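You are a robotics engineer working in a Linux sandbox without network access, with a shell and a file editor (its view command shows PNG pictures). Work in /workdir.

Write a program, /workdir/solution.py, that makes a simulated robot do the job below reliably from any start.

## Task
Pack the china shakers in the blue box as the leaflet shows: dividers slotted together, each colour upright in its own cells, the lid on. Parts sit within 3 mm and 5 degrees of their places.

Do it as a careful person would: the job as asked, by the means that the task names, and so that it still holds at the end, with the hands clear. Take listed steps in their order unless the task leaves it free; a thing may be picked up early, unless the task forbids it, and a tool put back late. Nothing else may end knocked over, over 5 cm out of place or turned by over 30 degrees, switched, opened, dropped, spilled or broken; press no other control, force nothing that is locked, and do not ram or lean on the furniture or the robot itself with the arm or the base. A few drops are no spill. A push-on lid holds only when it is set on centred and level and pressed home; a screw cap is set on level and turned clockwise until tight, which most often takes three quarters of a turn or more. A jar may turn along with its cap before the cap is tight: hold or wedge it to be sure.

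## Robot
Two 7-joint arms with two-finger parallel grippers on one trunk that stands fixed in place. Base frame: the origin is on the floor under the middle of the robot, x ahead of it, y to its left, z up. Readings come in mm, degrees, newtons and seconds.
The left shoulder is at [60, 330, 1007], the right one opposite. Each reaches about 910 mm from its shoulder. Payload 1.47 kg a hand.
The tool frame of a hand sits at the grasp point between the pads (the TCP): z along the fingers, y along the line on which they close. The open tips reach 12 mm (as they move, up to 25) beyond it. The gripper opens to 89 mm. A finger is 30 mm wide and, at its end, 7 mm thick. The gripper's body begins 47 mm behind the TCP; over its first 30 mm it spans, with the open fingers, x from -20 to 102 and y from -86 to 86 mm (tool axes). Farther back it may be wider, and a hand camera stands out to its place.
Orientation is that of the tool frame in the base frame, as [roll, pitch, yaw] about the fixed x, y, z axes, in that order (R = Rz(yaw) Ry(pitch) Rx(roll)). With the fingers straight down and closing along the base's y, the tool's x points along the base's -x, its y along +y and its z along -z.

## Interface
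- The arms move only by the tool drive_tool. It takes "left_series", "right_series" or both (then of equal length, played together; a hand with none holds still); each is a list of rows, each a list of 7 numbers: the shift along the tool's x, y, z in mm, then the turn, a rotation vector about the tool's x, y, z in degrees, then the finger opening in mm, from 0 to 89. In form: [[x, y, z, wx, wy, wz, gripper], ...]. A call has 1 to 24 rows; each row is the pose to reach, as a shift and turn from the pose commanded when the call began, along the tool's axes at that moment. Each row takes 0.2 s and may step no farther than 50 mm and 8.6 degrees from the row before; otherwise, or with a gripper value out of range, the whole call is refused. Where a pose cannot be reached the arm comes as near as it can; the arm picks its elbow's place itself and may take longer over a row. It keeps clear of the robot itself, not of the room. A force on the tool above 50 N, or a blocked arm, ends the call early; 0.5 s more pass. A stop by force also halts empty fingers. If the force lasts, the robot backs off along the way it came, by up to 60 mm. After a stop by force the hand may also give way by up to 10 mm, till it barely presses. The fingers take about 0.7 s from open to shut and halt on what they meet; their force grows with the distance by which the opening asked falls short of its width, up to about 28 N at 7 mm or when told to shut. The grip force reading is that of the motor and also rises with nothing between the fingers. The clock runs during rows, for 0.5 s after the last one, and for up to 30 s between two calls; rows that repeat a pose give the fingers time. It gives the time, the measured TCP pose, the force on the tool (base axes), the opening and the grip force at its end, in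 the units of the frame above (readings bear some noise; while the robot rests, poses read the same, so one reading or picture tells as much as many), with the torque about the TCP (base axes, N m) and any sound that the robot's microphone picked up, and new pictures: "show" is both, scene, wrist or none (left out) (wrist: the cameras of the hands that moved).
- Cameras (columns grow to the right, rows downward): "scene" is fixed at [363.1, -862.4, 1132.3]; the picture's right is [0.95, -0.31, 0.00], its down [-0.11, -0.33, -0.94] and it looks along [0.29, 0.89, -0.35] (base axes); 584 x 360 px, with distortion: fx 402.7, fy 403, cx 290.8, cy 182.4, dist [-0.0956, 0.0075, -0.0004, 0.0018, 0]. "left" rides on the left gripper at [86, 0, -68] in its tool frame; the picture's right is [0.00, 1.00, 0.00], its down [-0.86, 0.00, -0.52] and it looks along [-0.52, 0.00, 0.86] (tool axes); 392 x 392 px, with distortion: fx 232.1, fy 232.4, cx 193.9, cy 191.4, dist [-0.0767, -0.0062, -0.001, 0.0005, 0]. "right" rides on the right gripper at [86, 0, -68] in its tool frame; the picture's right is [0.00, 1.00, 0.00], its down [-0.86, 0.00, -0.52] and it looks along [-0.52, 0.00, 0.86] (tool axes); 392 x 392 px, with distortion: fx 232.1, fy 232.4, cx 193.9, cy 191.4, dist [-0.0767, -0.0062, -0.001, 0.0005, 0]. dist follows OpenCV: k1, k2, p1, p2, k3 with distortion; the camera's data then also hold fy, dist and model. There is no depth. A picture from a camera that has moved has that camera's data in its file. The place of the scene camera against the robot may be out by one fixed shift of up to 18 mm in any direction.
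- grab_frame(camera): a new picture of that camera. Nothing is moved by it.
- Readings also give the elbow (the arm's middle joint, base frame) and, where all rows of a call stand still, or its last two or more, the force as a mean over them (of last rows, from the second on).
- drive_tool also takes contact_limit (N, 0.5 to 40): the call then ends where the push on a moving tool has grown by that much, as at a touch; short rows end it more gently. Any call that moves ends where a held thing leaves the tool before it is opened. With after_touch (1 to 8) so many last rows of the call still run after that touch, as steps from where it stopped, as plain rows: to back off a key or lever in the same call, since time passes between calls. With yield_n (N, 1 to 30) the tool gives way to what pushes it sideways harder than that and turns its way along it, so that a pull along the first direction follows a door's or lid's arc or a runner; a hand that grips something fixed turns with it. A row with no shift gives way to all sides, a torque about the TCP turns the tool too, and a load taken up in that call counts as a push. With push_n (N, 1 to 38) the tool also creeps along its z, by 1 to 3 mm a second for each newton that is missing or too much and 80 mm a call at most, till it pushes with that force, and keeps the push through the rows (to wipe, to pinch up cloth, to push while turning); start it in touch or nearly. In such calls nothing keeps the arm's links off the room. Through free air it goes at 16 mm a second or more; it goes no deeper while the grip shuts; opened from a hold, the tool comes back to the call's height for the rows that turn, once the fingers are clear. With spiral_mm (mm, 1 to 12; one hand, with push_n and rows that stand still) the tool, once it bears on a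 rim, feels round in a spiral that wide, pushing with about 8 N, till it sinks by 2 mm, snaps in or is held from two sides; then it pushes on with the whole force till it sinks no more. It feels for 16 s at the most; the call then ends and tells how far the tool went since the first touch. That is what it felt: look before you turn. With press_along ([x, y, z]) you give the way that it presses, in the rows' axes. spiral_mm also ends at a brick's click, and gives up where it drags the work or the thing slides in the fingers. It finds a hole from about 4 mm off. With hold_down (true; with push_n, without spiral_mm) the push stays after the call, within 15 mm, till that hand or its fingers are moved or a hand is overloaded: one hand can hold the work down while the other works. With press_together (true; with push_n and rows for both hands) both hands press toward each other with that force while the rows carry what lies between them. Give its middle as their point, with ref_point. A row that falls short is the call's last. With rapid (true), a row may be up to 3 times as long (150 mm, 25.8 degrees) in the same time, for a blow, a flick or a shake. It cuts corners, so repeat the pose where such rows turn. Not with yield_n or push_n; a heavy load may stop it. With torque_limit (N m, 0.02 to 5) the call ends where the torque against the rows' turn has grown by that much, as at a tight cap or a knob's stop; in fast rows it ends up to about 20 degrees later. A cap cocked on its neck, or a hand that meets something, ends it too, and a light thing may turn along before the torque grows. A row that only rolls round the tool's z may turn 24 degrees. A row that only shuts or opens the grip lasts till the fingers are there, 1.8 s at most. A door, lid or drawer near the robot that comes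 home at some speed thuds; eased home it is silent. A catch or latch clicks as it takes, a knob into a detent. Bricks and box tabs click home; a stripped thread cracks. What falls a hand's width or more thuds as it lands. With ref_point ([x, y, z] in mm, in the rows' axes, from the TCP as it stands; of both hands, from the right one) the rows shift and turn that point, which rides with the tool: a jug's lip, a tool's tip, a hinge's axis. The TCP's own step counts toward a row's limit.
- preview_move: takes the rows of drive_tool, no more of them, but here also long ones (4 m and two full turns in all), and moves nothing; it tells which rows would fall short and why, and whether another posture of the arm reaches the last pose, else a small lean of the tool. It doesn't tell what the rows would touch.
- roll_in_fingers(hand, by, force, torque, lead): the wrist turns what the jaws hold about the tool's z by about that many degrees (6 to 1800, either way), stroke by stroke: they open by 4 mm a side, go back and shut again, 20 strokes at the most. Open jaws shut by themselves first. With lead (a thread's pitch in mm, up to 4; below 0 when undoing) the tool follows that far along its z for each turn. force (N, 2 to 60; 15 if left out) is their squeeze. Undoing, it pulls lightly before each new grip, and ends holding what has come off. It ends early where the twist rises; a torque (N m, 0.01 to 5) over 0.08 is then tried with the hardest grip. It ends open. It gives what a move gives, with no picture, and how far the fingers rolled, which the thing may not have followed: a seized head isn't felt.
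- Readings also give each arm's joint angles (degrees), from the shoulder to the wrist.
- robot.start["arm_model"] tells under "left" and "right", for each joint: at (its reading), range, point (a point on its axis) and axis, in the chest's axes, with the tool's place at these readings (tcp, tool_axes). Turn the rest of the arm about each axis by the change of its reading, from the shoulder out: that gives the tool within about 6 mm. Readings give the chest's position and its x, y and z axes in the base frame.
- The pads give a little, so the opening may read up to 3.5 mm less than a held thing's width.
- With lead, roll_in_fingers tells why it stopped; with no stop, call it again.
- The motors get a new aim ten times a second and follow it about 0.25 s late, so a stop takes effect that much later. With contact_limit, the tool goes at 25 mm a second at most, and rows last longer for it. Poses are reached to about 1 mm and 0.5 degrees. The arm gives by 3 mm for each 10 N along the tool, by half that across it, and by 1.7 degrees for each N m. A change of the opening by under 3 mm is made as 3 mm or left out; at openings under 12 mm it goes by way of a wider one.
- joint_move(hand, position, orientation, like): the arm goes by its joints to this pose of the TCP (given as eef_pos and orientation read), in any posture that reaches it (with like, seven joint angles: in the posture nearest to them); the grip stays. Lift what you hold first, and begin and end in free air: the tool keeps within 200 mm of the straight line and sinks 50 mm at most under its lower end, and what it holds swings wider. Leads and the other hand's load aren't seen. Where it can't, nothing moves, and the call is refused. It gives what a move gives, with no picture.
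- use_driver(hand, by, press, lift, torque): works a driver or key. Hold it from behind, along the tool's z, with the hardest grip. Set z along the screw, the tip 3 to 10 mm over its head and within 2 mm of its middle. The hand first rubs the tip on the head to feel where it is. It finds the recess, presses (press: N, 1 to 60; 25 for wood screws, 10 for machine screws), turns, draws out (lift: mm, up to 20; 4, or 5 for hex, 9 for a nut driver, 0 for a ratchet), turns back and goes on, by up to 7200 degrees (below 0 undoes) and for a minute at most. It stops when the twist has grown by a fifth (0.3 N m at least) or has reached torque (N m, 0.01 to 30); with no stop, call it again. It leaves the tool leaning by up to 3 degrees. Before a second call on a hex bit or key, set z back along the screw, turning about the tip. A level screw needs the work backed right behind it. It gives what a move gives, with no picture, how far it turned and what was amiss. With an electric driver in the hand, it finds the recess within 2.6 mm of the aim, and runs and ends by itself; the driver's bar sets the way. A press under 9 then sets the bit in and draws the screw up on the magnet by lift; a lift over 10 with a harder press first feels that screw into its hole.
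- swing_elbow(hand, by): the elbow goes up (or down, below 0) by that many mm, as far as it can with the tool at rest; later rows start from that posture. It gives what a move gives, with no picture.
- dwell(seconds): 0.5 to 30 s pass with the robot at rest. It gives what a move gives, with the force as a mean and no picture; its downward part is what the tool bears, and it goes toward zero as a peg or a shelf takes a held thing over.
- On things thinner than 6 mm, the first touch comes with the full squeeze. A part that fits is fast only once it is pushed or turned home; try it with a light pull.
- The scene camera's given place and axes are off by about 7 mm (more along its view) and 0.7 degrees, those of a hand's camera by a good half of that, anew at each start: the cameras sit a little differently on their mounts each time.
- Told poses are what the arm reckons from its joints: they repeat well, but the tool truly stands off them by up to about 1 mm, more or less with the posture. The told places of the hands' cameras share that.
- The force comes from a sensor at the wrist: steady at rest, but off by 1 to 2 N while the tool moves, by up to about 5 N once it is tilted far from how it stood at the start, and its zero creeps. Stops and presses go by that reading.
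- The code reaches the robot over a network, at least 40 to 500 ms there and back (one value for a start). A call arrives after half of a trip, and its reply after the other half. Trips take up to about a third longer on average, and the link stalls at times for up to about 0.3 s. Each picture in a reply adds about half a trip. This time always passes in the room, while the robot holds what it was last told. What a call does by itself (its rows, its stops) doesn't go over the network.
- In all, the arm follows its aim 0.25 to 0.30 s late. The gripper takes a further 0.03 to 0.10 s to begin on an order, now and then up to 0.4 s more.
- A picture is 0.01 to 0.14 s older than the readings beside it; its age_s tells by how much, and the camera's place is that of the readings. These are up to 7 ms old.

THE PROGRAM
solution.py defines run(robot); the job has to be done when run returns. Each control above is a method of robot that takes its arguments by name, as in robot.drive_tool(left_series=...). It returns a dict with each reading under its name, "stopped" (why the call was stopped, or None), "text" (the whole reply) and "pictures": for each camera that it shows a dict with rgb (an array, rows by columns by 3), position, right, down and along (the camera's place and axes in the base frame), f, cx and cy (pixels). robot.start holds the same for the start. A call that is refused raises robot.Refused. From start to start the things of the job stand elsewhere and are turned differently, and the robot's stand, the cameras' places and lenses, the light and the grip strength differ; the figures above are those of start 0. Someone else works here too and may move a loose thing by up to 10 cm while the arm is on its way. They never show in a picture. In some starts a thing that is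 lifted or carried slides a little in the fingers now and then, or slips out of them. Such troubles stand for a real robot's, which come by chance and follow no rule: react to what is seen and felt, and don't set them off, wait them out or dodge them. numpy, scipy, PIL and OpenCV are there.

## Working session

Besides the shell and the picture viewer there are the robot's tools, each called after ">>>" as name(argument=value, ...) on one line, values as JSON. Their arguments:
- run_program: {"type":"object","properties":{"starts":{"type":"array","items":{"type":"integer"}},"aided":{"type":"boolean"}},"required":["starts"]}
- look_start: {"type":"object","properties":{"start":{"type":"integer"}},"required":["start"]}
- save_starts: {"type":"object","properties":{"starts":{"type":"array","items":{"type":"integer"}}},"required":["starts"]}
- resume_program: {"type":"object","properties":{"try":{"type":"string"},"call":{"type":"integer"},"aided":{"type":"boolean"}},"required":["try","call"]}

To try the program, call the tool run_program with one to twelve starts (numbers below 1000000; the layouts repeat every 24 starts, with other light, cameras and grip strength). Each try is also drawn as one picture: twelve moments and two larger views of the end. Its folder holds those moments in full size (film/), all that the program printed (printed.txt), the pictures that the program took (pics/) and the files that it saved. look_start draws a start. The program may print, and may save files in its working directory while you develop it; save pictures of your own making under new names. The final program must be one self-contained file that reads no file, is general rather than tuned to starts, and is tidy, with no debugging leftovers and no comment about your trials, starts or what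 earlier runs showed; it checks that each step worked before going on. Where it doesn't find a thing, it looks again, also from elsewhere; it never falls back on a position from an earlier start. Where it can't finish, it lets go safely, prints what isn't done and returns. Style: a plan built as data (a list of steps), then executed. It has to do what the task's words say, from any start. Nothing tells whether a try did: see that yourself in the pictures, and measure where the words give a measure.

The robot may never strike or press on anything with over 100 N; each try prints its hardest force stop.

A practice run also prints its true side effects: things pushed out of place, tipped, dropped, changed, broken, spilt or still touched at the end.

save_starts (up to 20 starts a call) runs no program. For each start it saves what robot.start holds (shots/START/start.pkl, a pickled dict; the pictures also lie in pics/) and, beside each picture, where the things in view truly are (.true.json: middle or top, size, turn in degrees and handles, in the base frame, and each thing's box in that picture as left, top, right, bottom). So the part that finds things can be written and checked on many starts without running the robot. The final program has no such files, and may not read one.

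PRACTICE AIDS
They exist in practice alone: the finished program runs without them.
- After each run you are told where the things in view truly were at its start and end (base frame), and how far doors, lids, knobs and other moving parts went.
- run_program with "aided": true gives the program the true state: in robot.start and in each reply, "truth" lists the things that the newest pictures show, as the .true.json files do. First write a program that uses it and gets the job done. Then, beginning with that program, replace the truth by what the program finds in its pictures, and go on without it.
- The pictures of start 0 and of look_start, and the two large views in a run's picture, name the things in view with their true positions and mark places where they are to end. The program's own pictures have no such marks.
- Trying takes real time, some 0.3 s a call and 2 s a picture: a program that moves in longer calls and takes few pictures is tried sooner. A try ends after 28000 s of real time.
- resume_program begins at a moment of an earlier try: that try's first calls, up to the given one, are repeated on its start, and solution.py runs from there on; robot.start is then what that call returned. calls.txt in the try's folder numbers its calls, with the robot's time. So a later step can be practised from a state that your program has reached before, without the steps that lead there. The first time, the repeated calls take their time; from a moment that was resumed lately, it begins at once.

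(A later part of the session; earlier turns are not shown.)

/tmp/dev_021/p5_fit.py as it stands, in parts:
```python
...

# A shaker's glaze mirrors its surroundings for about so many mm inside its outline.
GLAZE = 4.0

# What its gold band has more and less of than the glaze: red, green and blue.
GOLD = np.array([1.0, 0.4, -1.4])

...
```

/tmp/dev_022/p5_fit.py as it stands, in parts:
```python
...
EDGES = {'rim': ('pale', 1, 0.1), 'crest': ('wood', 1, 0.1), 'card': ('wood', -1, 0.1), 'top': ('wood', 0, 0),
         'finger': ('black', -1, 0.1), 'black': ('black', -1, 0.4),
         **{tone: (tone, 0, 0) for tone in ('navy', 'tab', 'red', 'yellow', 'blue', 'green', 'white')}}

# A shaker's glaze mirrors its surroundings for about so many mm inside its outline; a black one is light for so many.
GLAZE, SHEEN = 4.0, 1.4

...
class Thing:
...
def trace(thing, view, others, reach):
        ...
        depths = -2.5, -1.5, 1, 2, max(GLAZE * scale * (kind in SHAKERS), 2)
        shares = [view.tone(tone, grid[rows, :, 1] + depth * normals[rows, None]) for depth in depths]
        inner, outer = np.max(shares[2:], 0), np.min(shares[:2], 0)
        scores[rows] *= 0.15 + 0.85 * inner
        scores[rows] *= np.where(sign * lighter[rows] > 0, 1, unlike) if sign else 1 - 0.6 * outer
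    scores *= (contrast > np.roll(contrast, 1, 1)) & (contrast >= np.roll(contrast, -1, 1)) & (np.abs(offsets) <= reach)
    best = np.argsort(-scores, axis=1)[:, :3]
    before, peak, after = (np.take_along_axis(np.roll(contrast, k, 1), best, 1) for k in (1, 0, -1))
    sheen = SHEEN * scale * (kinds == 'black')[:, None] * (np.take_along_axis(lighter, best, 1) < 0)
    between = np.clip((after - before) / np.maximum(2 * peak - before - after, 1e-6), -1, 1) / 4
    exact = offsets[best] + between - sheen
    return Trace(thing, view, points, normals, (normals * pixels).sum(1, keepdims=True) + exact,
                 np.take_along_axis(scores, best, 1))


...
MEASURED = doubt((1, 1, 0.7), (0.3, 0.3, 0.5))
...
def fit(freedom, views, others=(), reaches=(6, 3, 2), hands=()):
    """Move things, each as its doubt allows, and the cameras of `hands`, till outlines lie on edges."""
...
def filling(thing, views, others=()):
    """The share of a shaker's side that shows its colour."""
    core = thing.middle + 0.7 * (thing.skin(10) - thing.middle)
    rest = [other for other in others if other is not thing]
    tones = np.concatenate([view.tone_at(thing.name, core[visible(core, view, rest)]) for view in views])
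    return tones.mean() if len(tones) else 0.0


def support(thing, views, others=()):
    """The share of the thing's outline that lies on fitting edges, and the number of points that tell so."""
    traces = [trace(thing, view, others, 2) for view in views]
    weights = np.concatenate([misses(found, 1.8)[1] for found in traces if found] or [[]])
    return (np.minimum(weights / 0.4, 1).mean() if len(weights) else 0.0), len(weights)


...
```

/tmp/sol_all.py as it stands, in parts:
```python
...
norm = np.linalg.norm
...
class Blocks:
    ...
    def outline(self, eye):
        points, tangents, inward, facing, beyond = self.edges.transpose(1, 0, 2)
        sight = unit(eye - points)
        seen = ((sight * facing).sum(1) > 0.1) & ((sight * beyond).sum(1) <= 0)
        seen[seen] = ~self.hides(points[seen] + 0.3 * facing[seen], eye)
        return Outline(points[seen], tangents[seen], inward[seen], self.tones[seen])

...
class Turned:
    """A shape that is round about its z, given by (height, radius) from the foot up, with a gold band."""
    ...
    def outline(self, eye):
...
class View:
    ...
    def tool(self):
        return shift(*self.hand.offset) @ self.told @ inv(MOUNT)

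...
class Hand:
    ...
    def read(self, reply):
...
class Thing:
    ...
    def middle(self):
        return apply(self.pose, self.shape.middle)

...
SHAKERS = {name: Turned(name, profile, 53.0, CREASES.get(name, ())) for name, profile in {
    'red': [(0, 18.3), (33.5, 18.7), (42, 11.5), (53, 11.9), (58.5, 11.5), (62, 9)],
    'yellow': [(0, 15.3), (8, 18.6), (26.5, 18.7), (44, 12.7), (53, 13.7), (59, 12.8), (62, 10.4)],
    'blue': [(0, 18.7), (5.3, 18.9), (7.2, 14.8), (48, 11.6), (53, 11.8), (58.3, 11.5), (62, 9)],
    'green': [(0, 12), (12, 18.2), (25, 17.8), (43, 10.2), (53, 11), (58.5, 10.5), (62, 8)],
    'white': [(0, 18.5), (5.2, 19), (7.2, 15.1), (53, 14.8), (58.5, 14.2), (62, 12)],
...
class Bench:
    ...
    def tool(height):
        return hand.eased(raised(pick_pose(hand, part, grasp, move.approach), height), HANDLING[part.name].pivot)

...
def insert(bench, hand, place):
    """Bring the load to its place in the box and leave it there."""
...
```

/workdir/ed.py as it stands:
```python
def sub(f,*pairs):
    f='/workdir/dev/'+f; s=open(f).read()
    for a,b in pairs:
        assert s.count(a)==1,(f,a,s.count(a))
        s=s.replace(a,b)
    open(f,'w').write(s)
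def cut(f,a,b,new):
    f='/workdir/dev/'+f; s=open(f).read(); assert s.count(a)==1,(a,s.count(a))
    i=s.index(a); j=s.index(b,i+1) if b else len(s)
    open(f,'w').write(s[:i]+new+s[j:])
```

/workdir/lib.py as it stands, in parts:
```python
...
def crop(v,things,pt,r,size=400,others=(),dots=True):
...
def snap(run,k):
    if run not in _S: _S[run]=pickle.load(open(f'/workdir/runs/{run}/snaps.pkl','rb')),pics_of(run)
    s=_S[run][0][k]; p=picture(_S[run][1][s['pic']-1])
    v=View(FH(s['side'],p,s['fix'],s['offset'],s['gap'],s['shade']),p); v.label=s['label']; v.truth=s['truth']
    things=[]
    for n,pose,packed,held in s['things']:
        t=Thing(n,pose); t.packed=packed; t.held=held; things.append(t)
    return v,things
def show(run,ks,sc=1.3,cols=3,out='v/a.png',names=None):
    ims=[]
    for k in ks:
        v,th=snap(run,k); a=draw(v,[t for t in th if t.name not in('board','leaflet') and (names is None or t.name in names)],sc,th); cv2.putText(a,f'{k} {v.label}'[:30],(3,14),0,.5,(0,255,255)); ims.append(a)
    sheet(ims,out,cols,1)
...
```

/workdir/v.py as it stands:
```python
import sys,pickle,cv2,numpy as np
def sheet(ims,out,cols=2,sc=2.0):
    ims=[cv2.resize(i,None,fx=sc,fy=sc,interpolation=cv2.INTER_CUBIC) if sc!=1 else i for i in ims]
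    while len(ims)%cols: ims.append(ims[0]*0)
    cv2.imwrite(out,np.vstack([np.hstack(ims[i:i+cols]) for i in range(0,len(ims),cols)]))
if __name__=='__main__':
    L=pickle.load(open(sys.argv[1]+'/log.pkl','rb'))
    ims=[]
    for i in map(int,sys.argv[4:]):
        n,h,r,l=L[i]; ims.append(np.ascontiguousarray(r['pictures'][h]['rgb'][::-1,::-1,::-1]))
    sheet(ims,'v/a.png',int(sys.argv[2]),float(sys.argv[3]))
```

```bash
cd /workdir; for s in 60 69 51 54 57 56; do echo == $s; grep -h -B1 "TROUBLE\|^stock" runs/022_start$s/dbg.txt | grep -v "^--\|TROUBLE the black" | cut -c1-130 | head -16; done
```

```text
== 60
calib [9.9 9.1 9.6 9.6 9. 10.] [0.1 0.1 -1.6 -3.3 5. 0.6 -0.2 -0.3 -0.] [-0. -0.1 -2.1 -1.1 4.5 1.2 -0. 0.3 0.1]
stock 22 20 {} 104.4
#11 see black [716.7 -386.2 760.7] 97 0.27 145 
stock 22 13 {} 304.6
#16 see black [716.7 -386.6 760.9] 97 0.31 145 
stock 22 14 {} 448.1
#21 see black [716.5 -386.4 760.6] 97 0.31 145 
stock 22 13 {} 597.1
#26 see black [716.7 -386.5 760.9] 97 0.33 145 
stock 22 13 {} 742.4
#31 see black [716.6 -386.3 760.5] 97 0.32 145 
stock 22 13 {} 892.3
#36 see black [716.6 -386.2 760.5] 97 0.34 145 
stock 22 13 {} 1037.8
#41 see black [716.6 -386.3 760.7] 97 0.23 145 
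stock 22 13 {} 1191.5
== 69
calib [9. 10. 9. 9.1 8.9 9.9] [0.3 -0.6 -0.8 0.8 1.6 -3.7 -0.1 -0.2 0.] [-0.3 0.6 -1.4 3.7 1.8 2.4 0. -0. 0.4]
stock 22 21 {} 114.5
#9 see black [576.1 -444. 761.7] 96 0.2 145 
stock 22 14 {} 308.6
#13 see black [576.1 -444.1 762.1] 96 0.24 145 
stock 22 14 {} 457.3
#17 see black [575.9 -443.5 761.3] 96 0.3 145 
stock 22 14 {} 611.8
#21 see black [575.9 -443.8 761.5] 96 0.27 145 
stock 22 14 {} 762.6
#25 see black [576.1 -443.6 761.4] 96 0.24 145 
stock 22 14 {} 918.1
#29 see black [576.1 -443.7 761.1] 96 0.32 145 
stock 22 14 {} 1071.5
#33 see black [576.1 -443.7 761.2] 96 0.34 145 
stock 22 14 {} 1230.1
== 51
calib [8.5 10. 9.9 8.9 9. 9.8] [-0.3 0.9 1.6 -1.3 -1.6 3.1 -0.5 0.3 -0.] [0.3 -0.9 2.6 -2.4 2.3 11.2 0.1 0.2 -0.2]
stock 22 21 {} 131.9
#7 see blue [716. -72.4 775.1] 15 0.22 128 true[59. 24.4 -4.1] t0
TROUBLE the blue is not where it should be
stock 22 13 {} 303.9
#11 see black [582.5 -433. 760.5] 97 0.28 145 
stock 22 15 {} 464.9
#15 see black [582.7 -432.8 760.3] 98 0.26 145 
stock 22 13 {} 610.5
#19 see black [582.5 -433.7 761.4] 96 0.15 145 
stock 22 15 {} 775.2
#20 see black [583.7 -430. 761.] 81 0.34 389 
stock 22 13 {} 899.3
#24 see black [582.6 -432.7 760.1] 98 0.29 145 
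stock 22 13 {} 1042.3
#28 see black [582.5 -433. 760.3] 98 0.26 145 
== 54
calib [8.2 9.1 8.8 9.8 9.9 10.] [-0.6 0.5 1.8 3.4 -5. -1.1 -0.1 0.2 -0.2] [0.6 -0.5 -0.1 2.8 -4.8 2.2 -0.2 -0. 0.2]
stock 22 20 {} 94.4
#9 see black [557.8 -435.7 758.2] 97 0.29 145 
stock 22 13 {'yellow': 1} 306.2
stock 9 15 {'yellow': 1} 352.1
stock 3 18 {'yellow': 1} 391.1
#12 see black [557.9 -430.5 757.3] 95 0.31 117 
stock 22 13 {} 532.2
#16 see black [560.1 -436.2 760.8] 96 0.29 145 
stock 22 13 {} 669.4
#20 see black [560. -436.5 760.7] 96 0.3 145 
stock 22 13 {} 806.6
#24 see black [559.8 -437. 760.7] 96 0.3 145 
stock 22 13 {} 944.3
#28 see black [559.9 -435.9 760.7] 97 0.27 145 
stock 22 13 {} 1076.5
== 57
calib [8.9 9. 9.8 10. 9. 9.2] [1. 0.2 0.2 3.1 4.3 -1.1 -0. 0.2 -0.1] [-1. -0.1 2.6 1.4 2.6 6.5 0.2 0.5 0.3]
stock 22 21 {} 128.8
#223 see black [566.8 -328.3 780.8] 0 0.15 151 
stock 22 14 {} 1579.2
PLACED lid [2.3 3. -0.4] [0. -0.1 -0.2] 1.0  1752.9
TROUBLE forced
stock 22 13 {} 1835.0
== 56
calib [9.5 10. 9. 8.8 9.1 9.2] [0.3 0.4 -2.3 -0.1 1.8 -6.8 -0.2 -0.1 -0.2] [-0.3 -0.4 3. -2. -0.9 11.8 0.1 0.2 -0.1]
stock 22 21 {} 113.2
#14 see black [619.1 -400.3 759.1] 95 0.33 145 
stock 22 14 {} 355.6
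#18 see black [619.7 -400. 759.5] 96 0.33 117 
stock 22 14 {} 495.8
#21 see black [618.9 -400.5 759.3] 96 0.34 145 
stock 22 14 {} 632.6
#24 see black [619. -400.2 759.2] 96 0.34 147 
stock 22 14 {} 771.6
#27 see black [619. -400.5 758.9] 95 0.34 145 
stock 22 14 {} 911.2
#124 see red [872.4 -251.6 769.2] 0 0.11 144 true[86.6 -42.4 1.8] t0
TROUBLE the red is not where it should be
stock 22 14 {} 1589.1
inland [943. -293.1] [885.1 -277.6]
```

```bash
cd /workdir; export OMP_NUM_THREADS=1 OPENBLAS_NUM_THREADS=1; grep -h -B7 "^#11 see" runs/022_start60/dbg.txt | cut -c1-140; grep -h -B7 "^#9 see" runs/022_start69/dbg.txt | cut -c1-140; cat > /tmp/b1.py <<'E'
import sys; sys.path.insert(0,'/workdir')
from lib import *
ims=[]
for run,k in [('022_start60',10),('022_start60',11),('022_start69',8),('022_start69',9),('022_start51',11),('022_start54',9),('022_start56',14),('022_start57',223)]:
    v,th=snap(run,k)
    t=min([t for t in th if t.name=='black'],key=lambda t:norm(t.middle[:2]-v.tool[:2,3]))
    ims.append(crop(v,[t],t.middle,50,400,th))
sheet(ims,'v/a.png',4,1)
E
python3 /tmp/b1.py
```

```text
relay green None
box_way [630.7 154.8 740. -77.3] [678.7 90.8 740. -89.3] ['white', 'blue']
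#8 see black [716.2 -384.9 758.2] 97 0.93 362 
relay black (array([593.3, -375.4, 761.8]), 97)
clasp right black [716.2 -384.9 758.2] 97 lean [-0.1 1.6] spin -82 cost 24.9 225.6
#9 see black [716.4 -385.4 759.1] 97 0.86 145 
#10 see black [716.7 -385.9 760.2] 97 0.58 143 
#11 see black [716.7 -386.2 760.7] 97 0.27 145 
#5 see white [699.3 280. 779.1] 0 0.84 123 true[-1.3 -0. -0.1] t0
box_way [671.4 67.1 740. -143.1] [639.4 51.1 740. -143.1] []
#6 see black [575.7 -442. 758.1] 95 0.91 362 
relay black (array([593.3, -435.4, 761.]), 95)
clasp right black [575.7 -442. 758.1] 95 lean [-0. 0.] spin -76 cost 24.9 198.6
#7 see black [576.2 -442.2 758.7] 95 0.72 145 
#8 see black [576.1 -443.1 760.7] 95 0.66 143 
#9 see black [576.1 -444. 761.7] 96 0.2 145 
```

View /workdir/v/a.png

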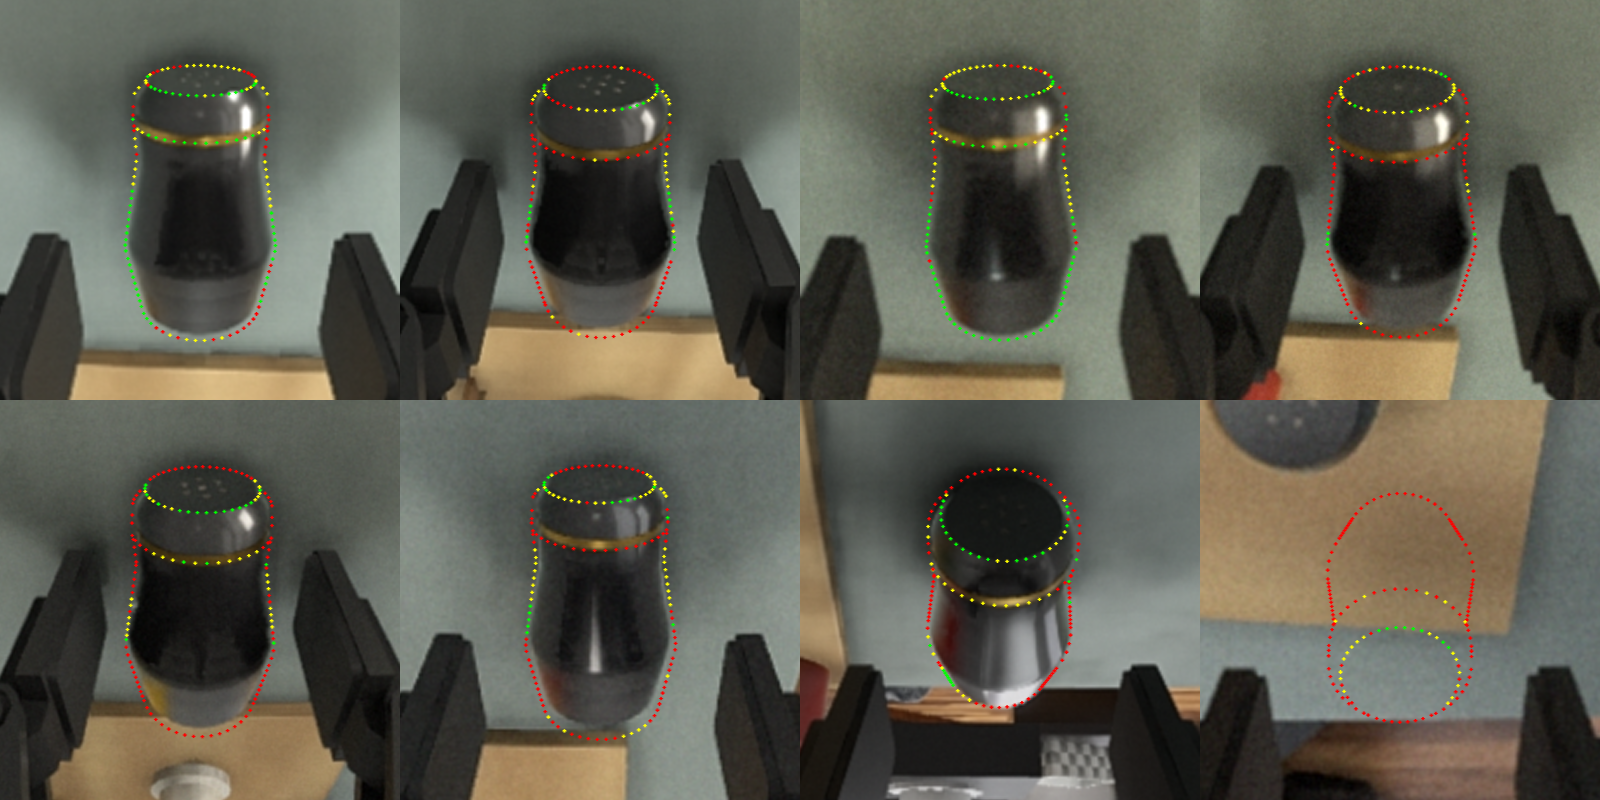

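```bash
cd /workdir; export OMP_NUM_THREADS=1 OPENBLAS_NUM_THREADS=1; python3 - <<'E'
from ed import *
sub('p5_fit.py',("    sheen = SHEEN * scale * (kinds","    sheen = min(SHEEN * scale, CAP) * (kinds"),("GLAZE, SHEEN = 4.0, 1.4","GLAZE, SHEEN, CAP = 4.0, 1.4, 1.0"))
E
cat > /tmp/c1.py <<'E'
import sys,re; sys.path.insert(0,'/workdir')
import lib
from lib import *
seqs=[]
for d in sorted(glob.glob('/workdir/runs/02[012]_*')):
    run=d.split('/')[-1]; L=open(d+'/dbg.txt').read().split('\n'); n=0
    for i,l in enumerate(L):
        if l.startswith('clasp') and ' black ' in l:
            ks=[]
            for m in L[i+1:i+9]:
                if m.startswith(('shut','TROUBLE')): break
                if 'see black' in m: ks.append(int(m.split()[0][1:]))
            if len(ks)==3 and n<2:
                vs=[snap(run,k) for k in ks]; th=vs[0][1]
                t=min([t for t in th if t.name=='black'],key=lambda t:norm(t.middle[:2]-vs[2][0].tool[:2,3]))
                seqs.append((run,[v for v,_ in vs],t,[o for o in th if o is not t])); n+=1
print(len(seqs))
def test(label,shape=None):
    R=[]
    for run,vs,t,others in seqs:
        g=Thing('black',t.pose,shape); s=[]
        for n in (1,2,3):
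            fit({g:MEASURED},vs[:n],others,(3,2)); s.append(support(g,vs[n-1:n],others)[0])
        R.append([t.tilt>7,min(s),g.middle[2]-t.middle[2],filling(g,vs[2:],others)])
    R=np.array(R)
    for ly in (0,1):
        r=R[R[:,0]==ly]; print(label,'lying' if ly else 'up',len(r),'least',np.sort(r[:,1])[:4],'median',np.median(r[:,1]).round(2),'dz',np.percentile(r[:,2],(10,50,90)),'fill',np.sort(r[:,3])[:3])
for cap,u in ((0,.4),(0.6,.4),(1,.4),(1.4,.4),(1,.7),(0,.7)):
    lib.CAP=cap; lib.EDGES['black']=('black',-1,u); test(f'{cap} {u}')
lib.CAP=0; lib.EDGES['black']=('black',0,0); test('sign0')
lib.EDGES['black']=('black',-1,.1); test('old',Turned('black',[(0, 15), (19, 18.5), (43.5, 14.2), (53, 15.2), (58.5, 14.6), (62, 10.5)],53.,()))
E
python3 /tmp/c1.py & (cp /tmp/b4.py /tmp/b7.py; cat >> /tmp/b7.py <<'E'
for cap,u in ((0,.4),(0.6,.4),(1,.4),(1.4,.4),(1,.7),(0,.7)):
    lib.CAP=cap; lib.EDGES['black']=('black',-1,u); test(SHAKERS[name],f'{cap} {u}')
E
python3 /tmp/b7.py black > /tmp/b7.txt); wait; cat /tmp/b7.txt
```

```text
42
0 0.4 up 18 least [0.56 0.58 0.59 0.6 ] median 0.71 dz [-2.6  -1.99 -1.56] fill [0.59 0.78 0.78]
0 0.4 lying 24 least [0.51 0.51 0.53 0.54] median 0.67 dz [-2.87 -1.83 -0.91] fill [0.55 0.56 0.61]
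0.6 0.4 up 18 least [0.65 0.65 0.66 0.71] median 0.79 dz [-2.35 -1.46 -0.75] fill [0.6  0.78 0.78]
0.6 0.4 lying 24 least [0.51 0.53 0.54 0.54] median 0.72 dz [-2.14 -1.41 -0.77] fill [0.54 0.54 0.61]
1 0.4 up 18 least [0.68 0.69 0.7  0.72] median 0.8 dz [-1.68 -0.92 -0.1 ] fill [0.6  0.78 0.78]
1 0.4 lying 24 least [0.49 0.51 0.55 0.55] median 0.71 dz [-1.6  -1.02 -0.29] fill [0.53 0.54 0.61]
1.4 0.4 up 18 least [0.66 0.67 0.68 0.71] median 0.78 dz [-0.87 -0.24  0.86] fill [0.6  0.77 0.78]
1.4 0.4 lying 24 least [0.48 0.49 0.53 0.55] median 0.65 dz [-0.88 -0.45  0.36] fill [0.53 0.55 0.6 ]
1 0.7 up 18 least [0.71 0.72 0.73 0.77] median 0.82 dz [-1.68 -0.85 -0.04] fill [0.59 0.78 0.78]
1 0.7 lying 24 least [0.48 0.54 0.58 0.62] median 0.75 dz [-1.59 -0.97 -0.19] fill [0.53 0.54 0.61]
0 0.7 up 18 least [0.61 0.61 0.62 0.63] median 0.73 dz [-2.52 -1.93 -1.25] fill [0.59 0.78 0.78]
0 0.7 lying 24 least [0.53 0.54 0.55 0.57] median 0.73 dz [-2.82 -1.73 -1.06] fill [0.55 0.56 0.61]
sign0 up 18 least [0.48 0.51 0.59 0.61] median 0.68 dz [-2.52 -1.59 -0.88] fill [0.59 0.78 0.78]
sign0 lying 24 least [0.51 0.52 0.53 0.55] median 0.63 dz [-2.68 -1.72 -1.02] fill [0.55 0.56 0.61]
old up 18 least [0.53 0.62 0.66 0.67] median 0.71 dz [-1.06 -0.3   0.29] fill [0.59 0.77 0.78]
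old lying 24 least [0.38 0.39 0.4  0.4 ] median 0.65 dz [-0.79 -0.34  0.64] fill [0.54 0.55 0.61]
0 0.4 [0.52 0.46 2.24 0.73 1.22 5.26 1.36 0.64 0.59 0.06 0.43 0.15 0.35 0.83] 0.7393445597779024
0.6 0.4 [0.54 0.59 2.17 0.77 1.6  5.25 1.4  0.73 0.66 0.43 0.45 0.12 0.36 0.93] 0.7456310483867862
1 0.4 [0.58 1.33 1.69 0.69 0.42 5.2  1.42 0.72 0.84 1.54 0.4  0.71 0.34 1.11] 0.7542313009510464
1.4 0.4 [0.5  0.6  1.34 0.62 0.39 5.17 1.91 0.62 0.68 1.19 0.4  0.22 0.19 0.96] 0.7626013272789188
1 0.7 [0.61 1.03 0.67 0.69 0.91 5.31 1.48 0.6  0.85 0.86 0.38 0.12 0.39 0.85] 0.8839439403474367
0 0.7 [0.61 0.77 0.45 0.63 0.9  5.31 1.44 0.61 0.75 0.91 0.4  0.1  0.37 0.78] 0.8803958071822312
```

```bash
cd /workdir; awk '/does not go into/{e=NR} {L[NR]=$0} END{for(i=1;i<=e+14;i++) if (L[i] ~ /^(clasp|insert|ease|touched|pressed|TROUBLE|PLACED|slid|stock|miss)/ || L[i] ~ /grip/) print L[i]}' runs/022_start63/dbg.txt | tail -75 | cut -c1-175; grep -n -i "force" runs/022_start63/calls.txt | head
```

```text
#55 grip long divider [-1.5 0.1 0.8] [0. 7.1 -0.1] 0.75 true[-1.6 0.3 0.5] t0 y-0.4
#57 grip long divider [1. 0.1 3.6] [0. 7.4 -0.2] 0.81 true[-1.9 -0.8 3.4] t7 y-0.2
miss [2.4 -0.3 -3.5] [-0.1 -0.3 -0.1] TRUE[1.2 0.2 49.] t7
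#59 grip long divider [1.3 0.2 3.9] [0. 7.4 -0.2] 0.83 true[-2.3 -1.8 3.4] t7 y-0.2
miss [0.5 -0.3 -0.5] [-0.1 -0.2 -0.1] TRUE[-2. -0. 52.] t7
ease row 9 (left hand): F changed by as much [0.9 0.3 9.8] 0.7 F [0. -0.1 0.1] gap 2.8
touched 15.84
insert long divider (0, 0) lean [-2.7 -6.9] spin 84 slack 79
#61 grip long divider [-0.4 0.2 4.4] [0. 7. -0.3] 0.73 true[-1.1 0. 4.6] t12 y-0.3
#63 grip long divider [-0.5 0.2 4.6] [0. 7. -0.2] 0.82 true[-1.1 0.4 4.5] t12 y-0.2
miss [-0.6 0.3 -0.3] [0. 0.3 -0.2] TRUE[-1. 0.4 53.] t12
ease row 9 (left hand): F changed by as much [1.2 0.3 8.3] 0.3 F [-0.1 -0.1 1.] gap 2.8
touched 14.26
insert long divider (1.5, 0) lean [-2.5 -6.5] spin 84 slack 79
#65 grip long divider [-0.5 0.2 4.5] [0. 7. -0.3] 0.8 true[-1.7 -0.1 4.7] t12 y-0.5
#67 grip long divider [-0.6 0.1 3.] [0. 6.6 -0.2] 0.79 true[-0.7 0.2 3.2] t12 y-0.4
miss [-0.2 0.5 1.] [-0. 0.4 -0.1] TRUE[1.2 0.2 53.] t12
ease row 8 (left hand): F changed by as much [0.8 0.2 9.7] 0.1 F [-0.7 -0.2 1.] gap 2.8
touched 15.74
insert long divider (-1.5, 0) lean [-2.4 -6.2] spin 85 slack 80
#69 grip long divider [-0.4 0.2 4.3] [0. 6.9 -0.3] 0.77 true[-1.6 0.5 4.9] t11 y-0.5
#71 grip long divider [-0.4 0.2 4.4] [0. 7. -0.2] 0.82 true[-1.3 0. 5.] t12 y-0.4
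miss [-0.7 -0.2 -0.8] [-0. -0.1 -0.2] TRUE[-3.3 -0.3 53.] t12
ease row 9 (left hand): F changed by as much [0.4 -0.2 9.7] 0.7 F [-0.1 -0.1 0.4] gap 2.8
touched 15.75
insert long divider (0, 1.5) lean [-2.5 -6.6] spin 84 slack 81
#73 grip long divider [2.7 0.3 11.5] [0. 7. -0.3] 0.76 true[-2. -1.4 11.8] t12 y0.0
#75 grip long divider [3. 0.4 11.2] [0. 7.2 -0.4] 0.79 true[-2.4 -2.1 12.3] t12 y0.0
miss [1. -0.7 -1.] [-0.1 -0.5 0.3] TRUE[-2.7 1. 60.] t12
#77 grip long divider [3. 0.4 12.7] [0. 8.2 -0.3] 0.78 true[-2.1 -1.9 14.] t13 y-0.5
miss [0.4 0.6 -0.8] [-0. -1. -0.2] TRUE[-3.1 1.9 62.] t13
#79 grip long divider [3.2 0.3 12.] [0. 8. -0.3] 0.78 true[-2.6 -2.2 13.1] t14 y-0.4
miss [-0.5 -0.4 0.9] [0. 0.5 -0.2] TRUE[-4. 1.5 63.] t14
ease None [0.5 -0.4 2.9] 0.5 F [-1.5 -0.1 4.1] gap 3.1
touched 8.92
ease row 8 (left hand): F changed by as much [0.2 -0.4 24.7] 0.4 F [-0.3 -0.4 1.3] gap 2.8
pressed 8.72 [-0.3 -0.4 1.3] [0.08, -0.05, 0.01]
insert long divider (0, -1.5) lean [-2.9 -7.5] spin 84 slack 76
#81 grip long divider [3.1 0.3 10.8] [0. 7.5 -0.3] 0.76 true[-2.7 -1.6 12.2] t13 y0.2
#83 grip long divider [3. 0.3 10.6] [0. 7.2 -0.3] 0.78 true[-2.2 -1.7 11.4] t13 y-0.8
miss [-0.2 0.1 -0.2] [-0.1 0.6 -0.5] TRUE[-3. -1.3 60.] t13
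ease None [0.5 0.3 3.3] 0.1 F [-1.6 -0.1 4.9] gap 2.8
touched 9.29
ease row 5 (left hand): F changed by as much [0.9 0.2 25.2] 0.2 F [-0.4 -0.3 0.9] gap 2.8
pressed 9.19 [-0.4 -0.3 0.9] [0.06, -0.08, 0.02]
insert long divider (3, 0) lean [-2.6 -6.8] spin 85 slack 79
#85 grip long divider [2.8 0.3 9.3] [0. 6.1 -0.3] 0.76 true[-2.1 -2.4 10.8] t13 y-0.3
#87 grip long divider [1.3 0.2 6.1] [0. 4.8 -0.3] 0.74 true[-1.7 -0.7 7.2] t11 y0.2
miss [-2. 0.2 3.1] [0.1 0.9 0.2] TRUE[-0.6 -0.2 59.] t11
#89 grip long divider [0.2 0.3 6.8] [0. 4.4 -0.3] 0.77 true[-1.5 -0.1 7.5] t11 y-0.2
miss [-1.8 0.3 -0.1] [-0.2 0.8 -0.3] TRUE[0.3 0.2 56.] t11
#91 grip long divider [0.8 0.2 7.4] [0. 4.6 -0.3] 0.74 true[-1.2 -1.3 8.3] t10 y-0.5
miss [1.1 -0.4 -0.2] [0.2 -0.3 -0.] TRUE[2. -1.4 57.] t10
#93 grip long divider [0.1 0.2 5.6] [0. 4.5 -0.3] 0.75 true[-1.3 0.1 6.7] t10 y-0.1
miss [-0.5 -0.2 1.6] [-0.3 0. 0.5] TRUE[1.6 -0.4 57.] t10
ease row 9 (left hand): F changed by as much [-0.1 -0.4 10.4] 0.1 F [-0.4 0. 0.9] gap 2.8
touched 16.42
insert long divider (-3, 0) lean [-1.5 -4.3] spin 85 slack 81
#95 grip long divider [0.3 0.2 6.4] [0. 4.5 -0.3] 0.78 true[-1.3 -0.5 6.6] t10 y-0.5
#97 grip long divider [0.3 0.2 7.4] [0. 4.7 -0.3] 0.76 true[-1.7 -0.8 8.2] t10 y-0.5
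miss [-0.2 -0. -0.9] [-0.3 -0.3 -0.1] TRUE[-5. 0.3 56.] t10
ease row 8 (left hand): F changed by as much [0.6 -0.1 10.4] 0.7 F [-0.4 0.1 0.9] gap 2.8
touched 16.37
TROUBLE the long divider does not go into its place
#99 grip long divider [0.6 0.2 6.6] [0. 4.6 -0.3] 0.75 true[-2. -0.4 6.7] t11 y-0.3
ease row 5 (left hand): F changed by as much [0.1 0.5 29.3] 0.7 F [-0.3 -0.3 0.3] gap 3.1
#100 grip long divider [0.3 0.3 7.3] [0. 4.7 -0.3] 0.77 true[-1.6 -0.3 8.5] t11 y-0.3
ease row 5 (left hand): F changed by as much [-0.2 -0.3 28.6] 0.2 F [-0.2 0.1 0.7] gap 2.8
#101 grip long divider [0.3 0.2 6.4] [0. 4.5 -0.3] 0.76 true[-2. -0.6 6.8] t11 y-0.3
ease row 4 (left hand): F changed by as much [0.7 -0.2 29.] 0.6 F [-0.4 0.4 0.5] gap 2.8
#102 grip long divider [0.3 0.2 7.] [0. 4.8 -0.3] 0.76 true[-1.9 -0.2 8.3] t11 y-0.4
ease row 6 (left hand): F changed by as much [0.6 -0.5 28.] 0.3 F [-0.5 -0.1 0.4] gap 3.1
#103 grip long divider [0.7 0.2 7.1] [0. 4.7 -0.3] 0.74 true[-1.1 -0.7 7.9] t12 y-0.3
ease row 7 (left hand): F changed by as much [0.6 -0. 26.9] 0.3 F [-0.7 0.3 1.2] gap 3.1
stock 22 14 {} 685.9
```

```bash
cd /workdir; export OMP_NUM_THREADS=1 OPENBLAS_NUM_THREADS=1; python3 - <<'E'
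from ed import *
sub('p5_fit.py',("min(SHEEN * scale, CAP)","SHEEN"),("'black': ('black', -1, 0.4)","'black': ('black', -1, 0.6)"),
("""# A shaker's glaze mirrors its surroundings for about so many mm inside its outline; a black one is light for so many.
GLAZE, SHEEN, CAP = 4.0, 1.4, 1.0""","""# A shaker's glaze mirrors its surroundings for about so many mm inside its outline.
GLAZE = 4.0

# A black shaker only looks dark from so many pixels inside its outline on.
SHEEN = 1.2"""))
E
grep -n -B22 "^#55 grip" runs/022_start63/dbg.txt | cut -c1-170; grep -n -A22 "^stock 22 14 {} 685.9" runs/022_start63/dbg.txt | cut -c1-170; head -3 runs/022_start63/calls.txt; grep -n -i "stop" runs/022_start63/calls.txt | grep -v "as much" | head -5 | cut -c1-250
cat > /tmp/b1.py <<'E'
import sys; sys.path.insert(0,'/workdir')
from lib import *
show('022_start63',[52,53,55,57,61,73],1.4,3,names=['long divider'])
E
python3 /tmp/b1.py
```

```text
87-#44 measure_box [0.3 0.6 -0. -0.1] 0.91 243 true[-1.4 0.5 0.2] t0 y0.0
88-#45 grip long divider [-0.2 0.3 0.2] [0. -0.1 0.1] 0.75 true[-2.3 0.5 0.5] t1 y0.1
89-#46 measure_box [0. -0.1 0.3 0.] 1.0 192 true[-1.5 0.6 -0.1] t0 y-0.0
90-miss [0.3 -0. 0.4] [-0.1 -0.1 -0.1] TRUE[-0.1 0.7 50.] t1
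91-ease row 9 (right hand): F changed by as much [0. -0.1 9.7] 0.5 F [-0.4 -0.9 0.6] gap 2.8
92-touched -0.3
93-ease row 8 (right hand): F changed by as much [0.7 0.5 15.] 0.2 F [-0.1 -1.1 -0.1] gap 2.8
94-pressed -1.0 [-0.1 -1.1 -0.1] [0.3, -0.09, 0.01]
95-#47 measure_box [-0. 0.6 -0.3 0.1] 0.93 820 true[-1.4 1. 0.2] t0 y-0.1
96-#48 see long divider [658.4 147.2 763.3] 6 0.61 607 true[-3.4 1.8 0.7] t0 y-0.1
97-PLACED long divider [-0.8 -4.9 -0.3] [-6.2 -0. -0.1] 2.1 TRUE[-0.7 -0.6 0.] t0 422.8
98-box_way [633.4 158. 739.8 -111.9] [] []
99-#49 measure_box [0.1 -0.2 0.5 -0.] 0.9 863 true[-1.5 1.2 -0.2] t0 y-0.1
100-#50 see long divider [656.8 149.3 765.7] 0 0.9 655 true[-1.8 -0.3 -1.7] t0 y-0.0
101-clasp left long divider [656.8 149.3 765.7] 0 lean [0.2 0.1] spin 84 cost 14.1 439.5
102-#51 see long divider [656.6 149.7 765.8] 0 0.96 139 true[-1.6 -0.7 -1.8] t0 y0.0
103-#52 see long divider [656.7 149.9 765.8] 0 0.8 134 true[-1.7 -0.9 -1.8] t0 y0.0
104-#53 see long divider [656.6 149.8 765.4] 0 0.89 108 true[-1.6 -0.8 -1.4] t0 y0.0
105-shut 2.8 3 [-0. -0.2 0.4] [0. 0.1 0.3] F [-0.2 0. 0.3]
106-#54 grip long divider [-0.9 0.1 0.8] [0. -0.1 0.] 0.83 true[-1.5 -0.1 -0.7] t0 y-0.3
107-inland [658.9 155.7] [658.9 155.7]
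108-insert long divider (0, 0) lean [0.1 -0.] spin 84 slack 83
109:#55 grip long divider [-1.5 0.1 0.8] [0. 7.1 -0.1] 0.75 true[-1.6 0.3 0.5] t0 y-0.4
205:stock 22 14 {} 685.9
206-box_way [634.9 163.1 740. -110.3] [] []
207-#104 measure_box [-0.2 -0.4 0.2 -0.1] 0.9 903 true[-1.7 0.3 -0.2] t0 y0.4
208-#105 see long divider [658.5 147.4 785.9] 13 0.89 631 true[-1.5 0.6 -0.9] t13 y0.1
209-clasp left long divider [658.5 147.4 785.9] 13 lean [-1.6 -4.7] spin 84 cost 15.7 733.3
210-#106 see long divider [658.5 148.1 785.8] 13 0.92 144 true[-1.5 -0.1 -0.8] t13 y0.2
211-#107 see long divider [658.4 148.1 785.8] 13 0.93 139 true[-1.4 -0.1 -0.8] t13 y0.1
212-#108 see long divider [658.2 147.6 785.2] 14 0.88 98 true[-1.2 0.4 -0.2] t13 y0.1
213-shut 2.8 3 [-0.7 -0.5 0.4] [0.3 -0.6 -0.2] F [-0.5 0. 0.3]
214-#109 grip long divider [-0.4 0. -2.2] [0. 4.4 -0.1] 0.7 true[-1.1 0.4 -2.1] t13 y0.3
215-inland [661.5 156.5] [661.5 156.5]
216-insert long divider (0, 0) lean [1.5 4.] spin 85 slack 84
217-#110 grip long divider [0. 0.2 5.3] [0.1 4.3 -0.] 0.65 true[-1.6 0.1 5.5] t4 y0.3
218-#111 measure_box [-0.5 -0.1 -0.5 0.] 0.93 264 true[-1.2 0.3 0.3] t0 y0.3
219-#112 grip long divider [-0.5 0. -2.4] [0. 4.4 -0.1] 0.78 true[-1.2 1. -2.1] t4 y0.3
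220-#113 measure_box [0. 0.3 0.1 -0.] 0.89 239 true[-1.2 0. 0.2] t0 y0.4
221-miss [-1.8 0.4 7.4] [-0.1 0.1 0.1] TRUE[-0.9 0.7 54.] t4
222-#114 grip long divider [-0.5 0. -2.] [0. 4.1 -0.1] 0.83 true[-0.6 0.6 -2.2] t4 y0.3
223-#115 measure_box [0.1 -0.1 0.1 0.] 0.92 222 true[-1.4 0.2 0.1] t0 y0.3
224-miss [0.1 -0.1 -0.7] [0.3 0.1 0.1] TRUE[0.7 -0.8 46.] t4
225-ease None [0. 0.2 1.6] 0.4 F [-1.6 -0.2 2.9] gap 2.8
226-ease row 3 (left hand): F changed by as much [0.4 0.2 17.6] 0.2 F [-0.6 0.2 0.8] gap 2.8
227-touched 7.61
1 4.5 s joint_move
2 5.9 s drive_tool
3 9.5 s joint_move
```

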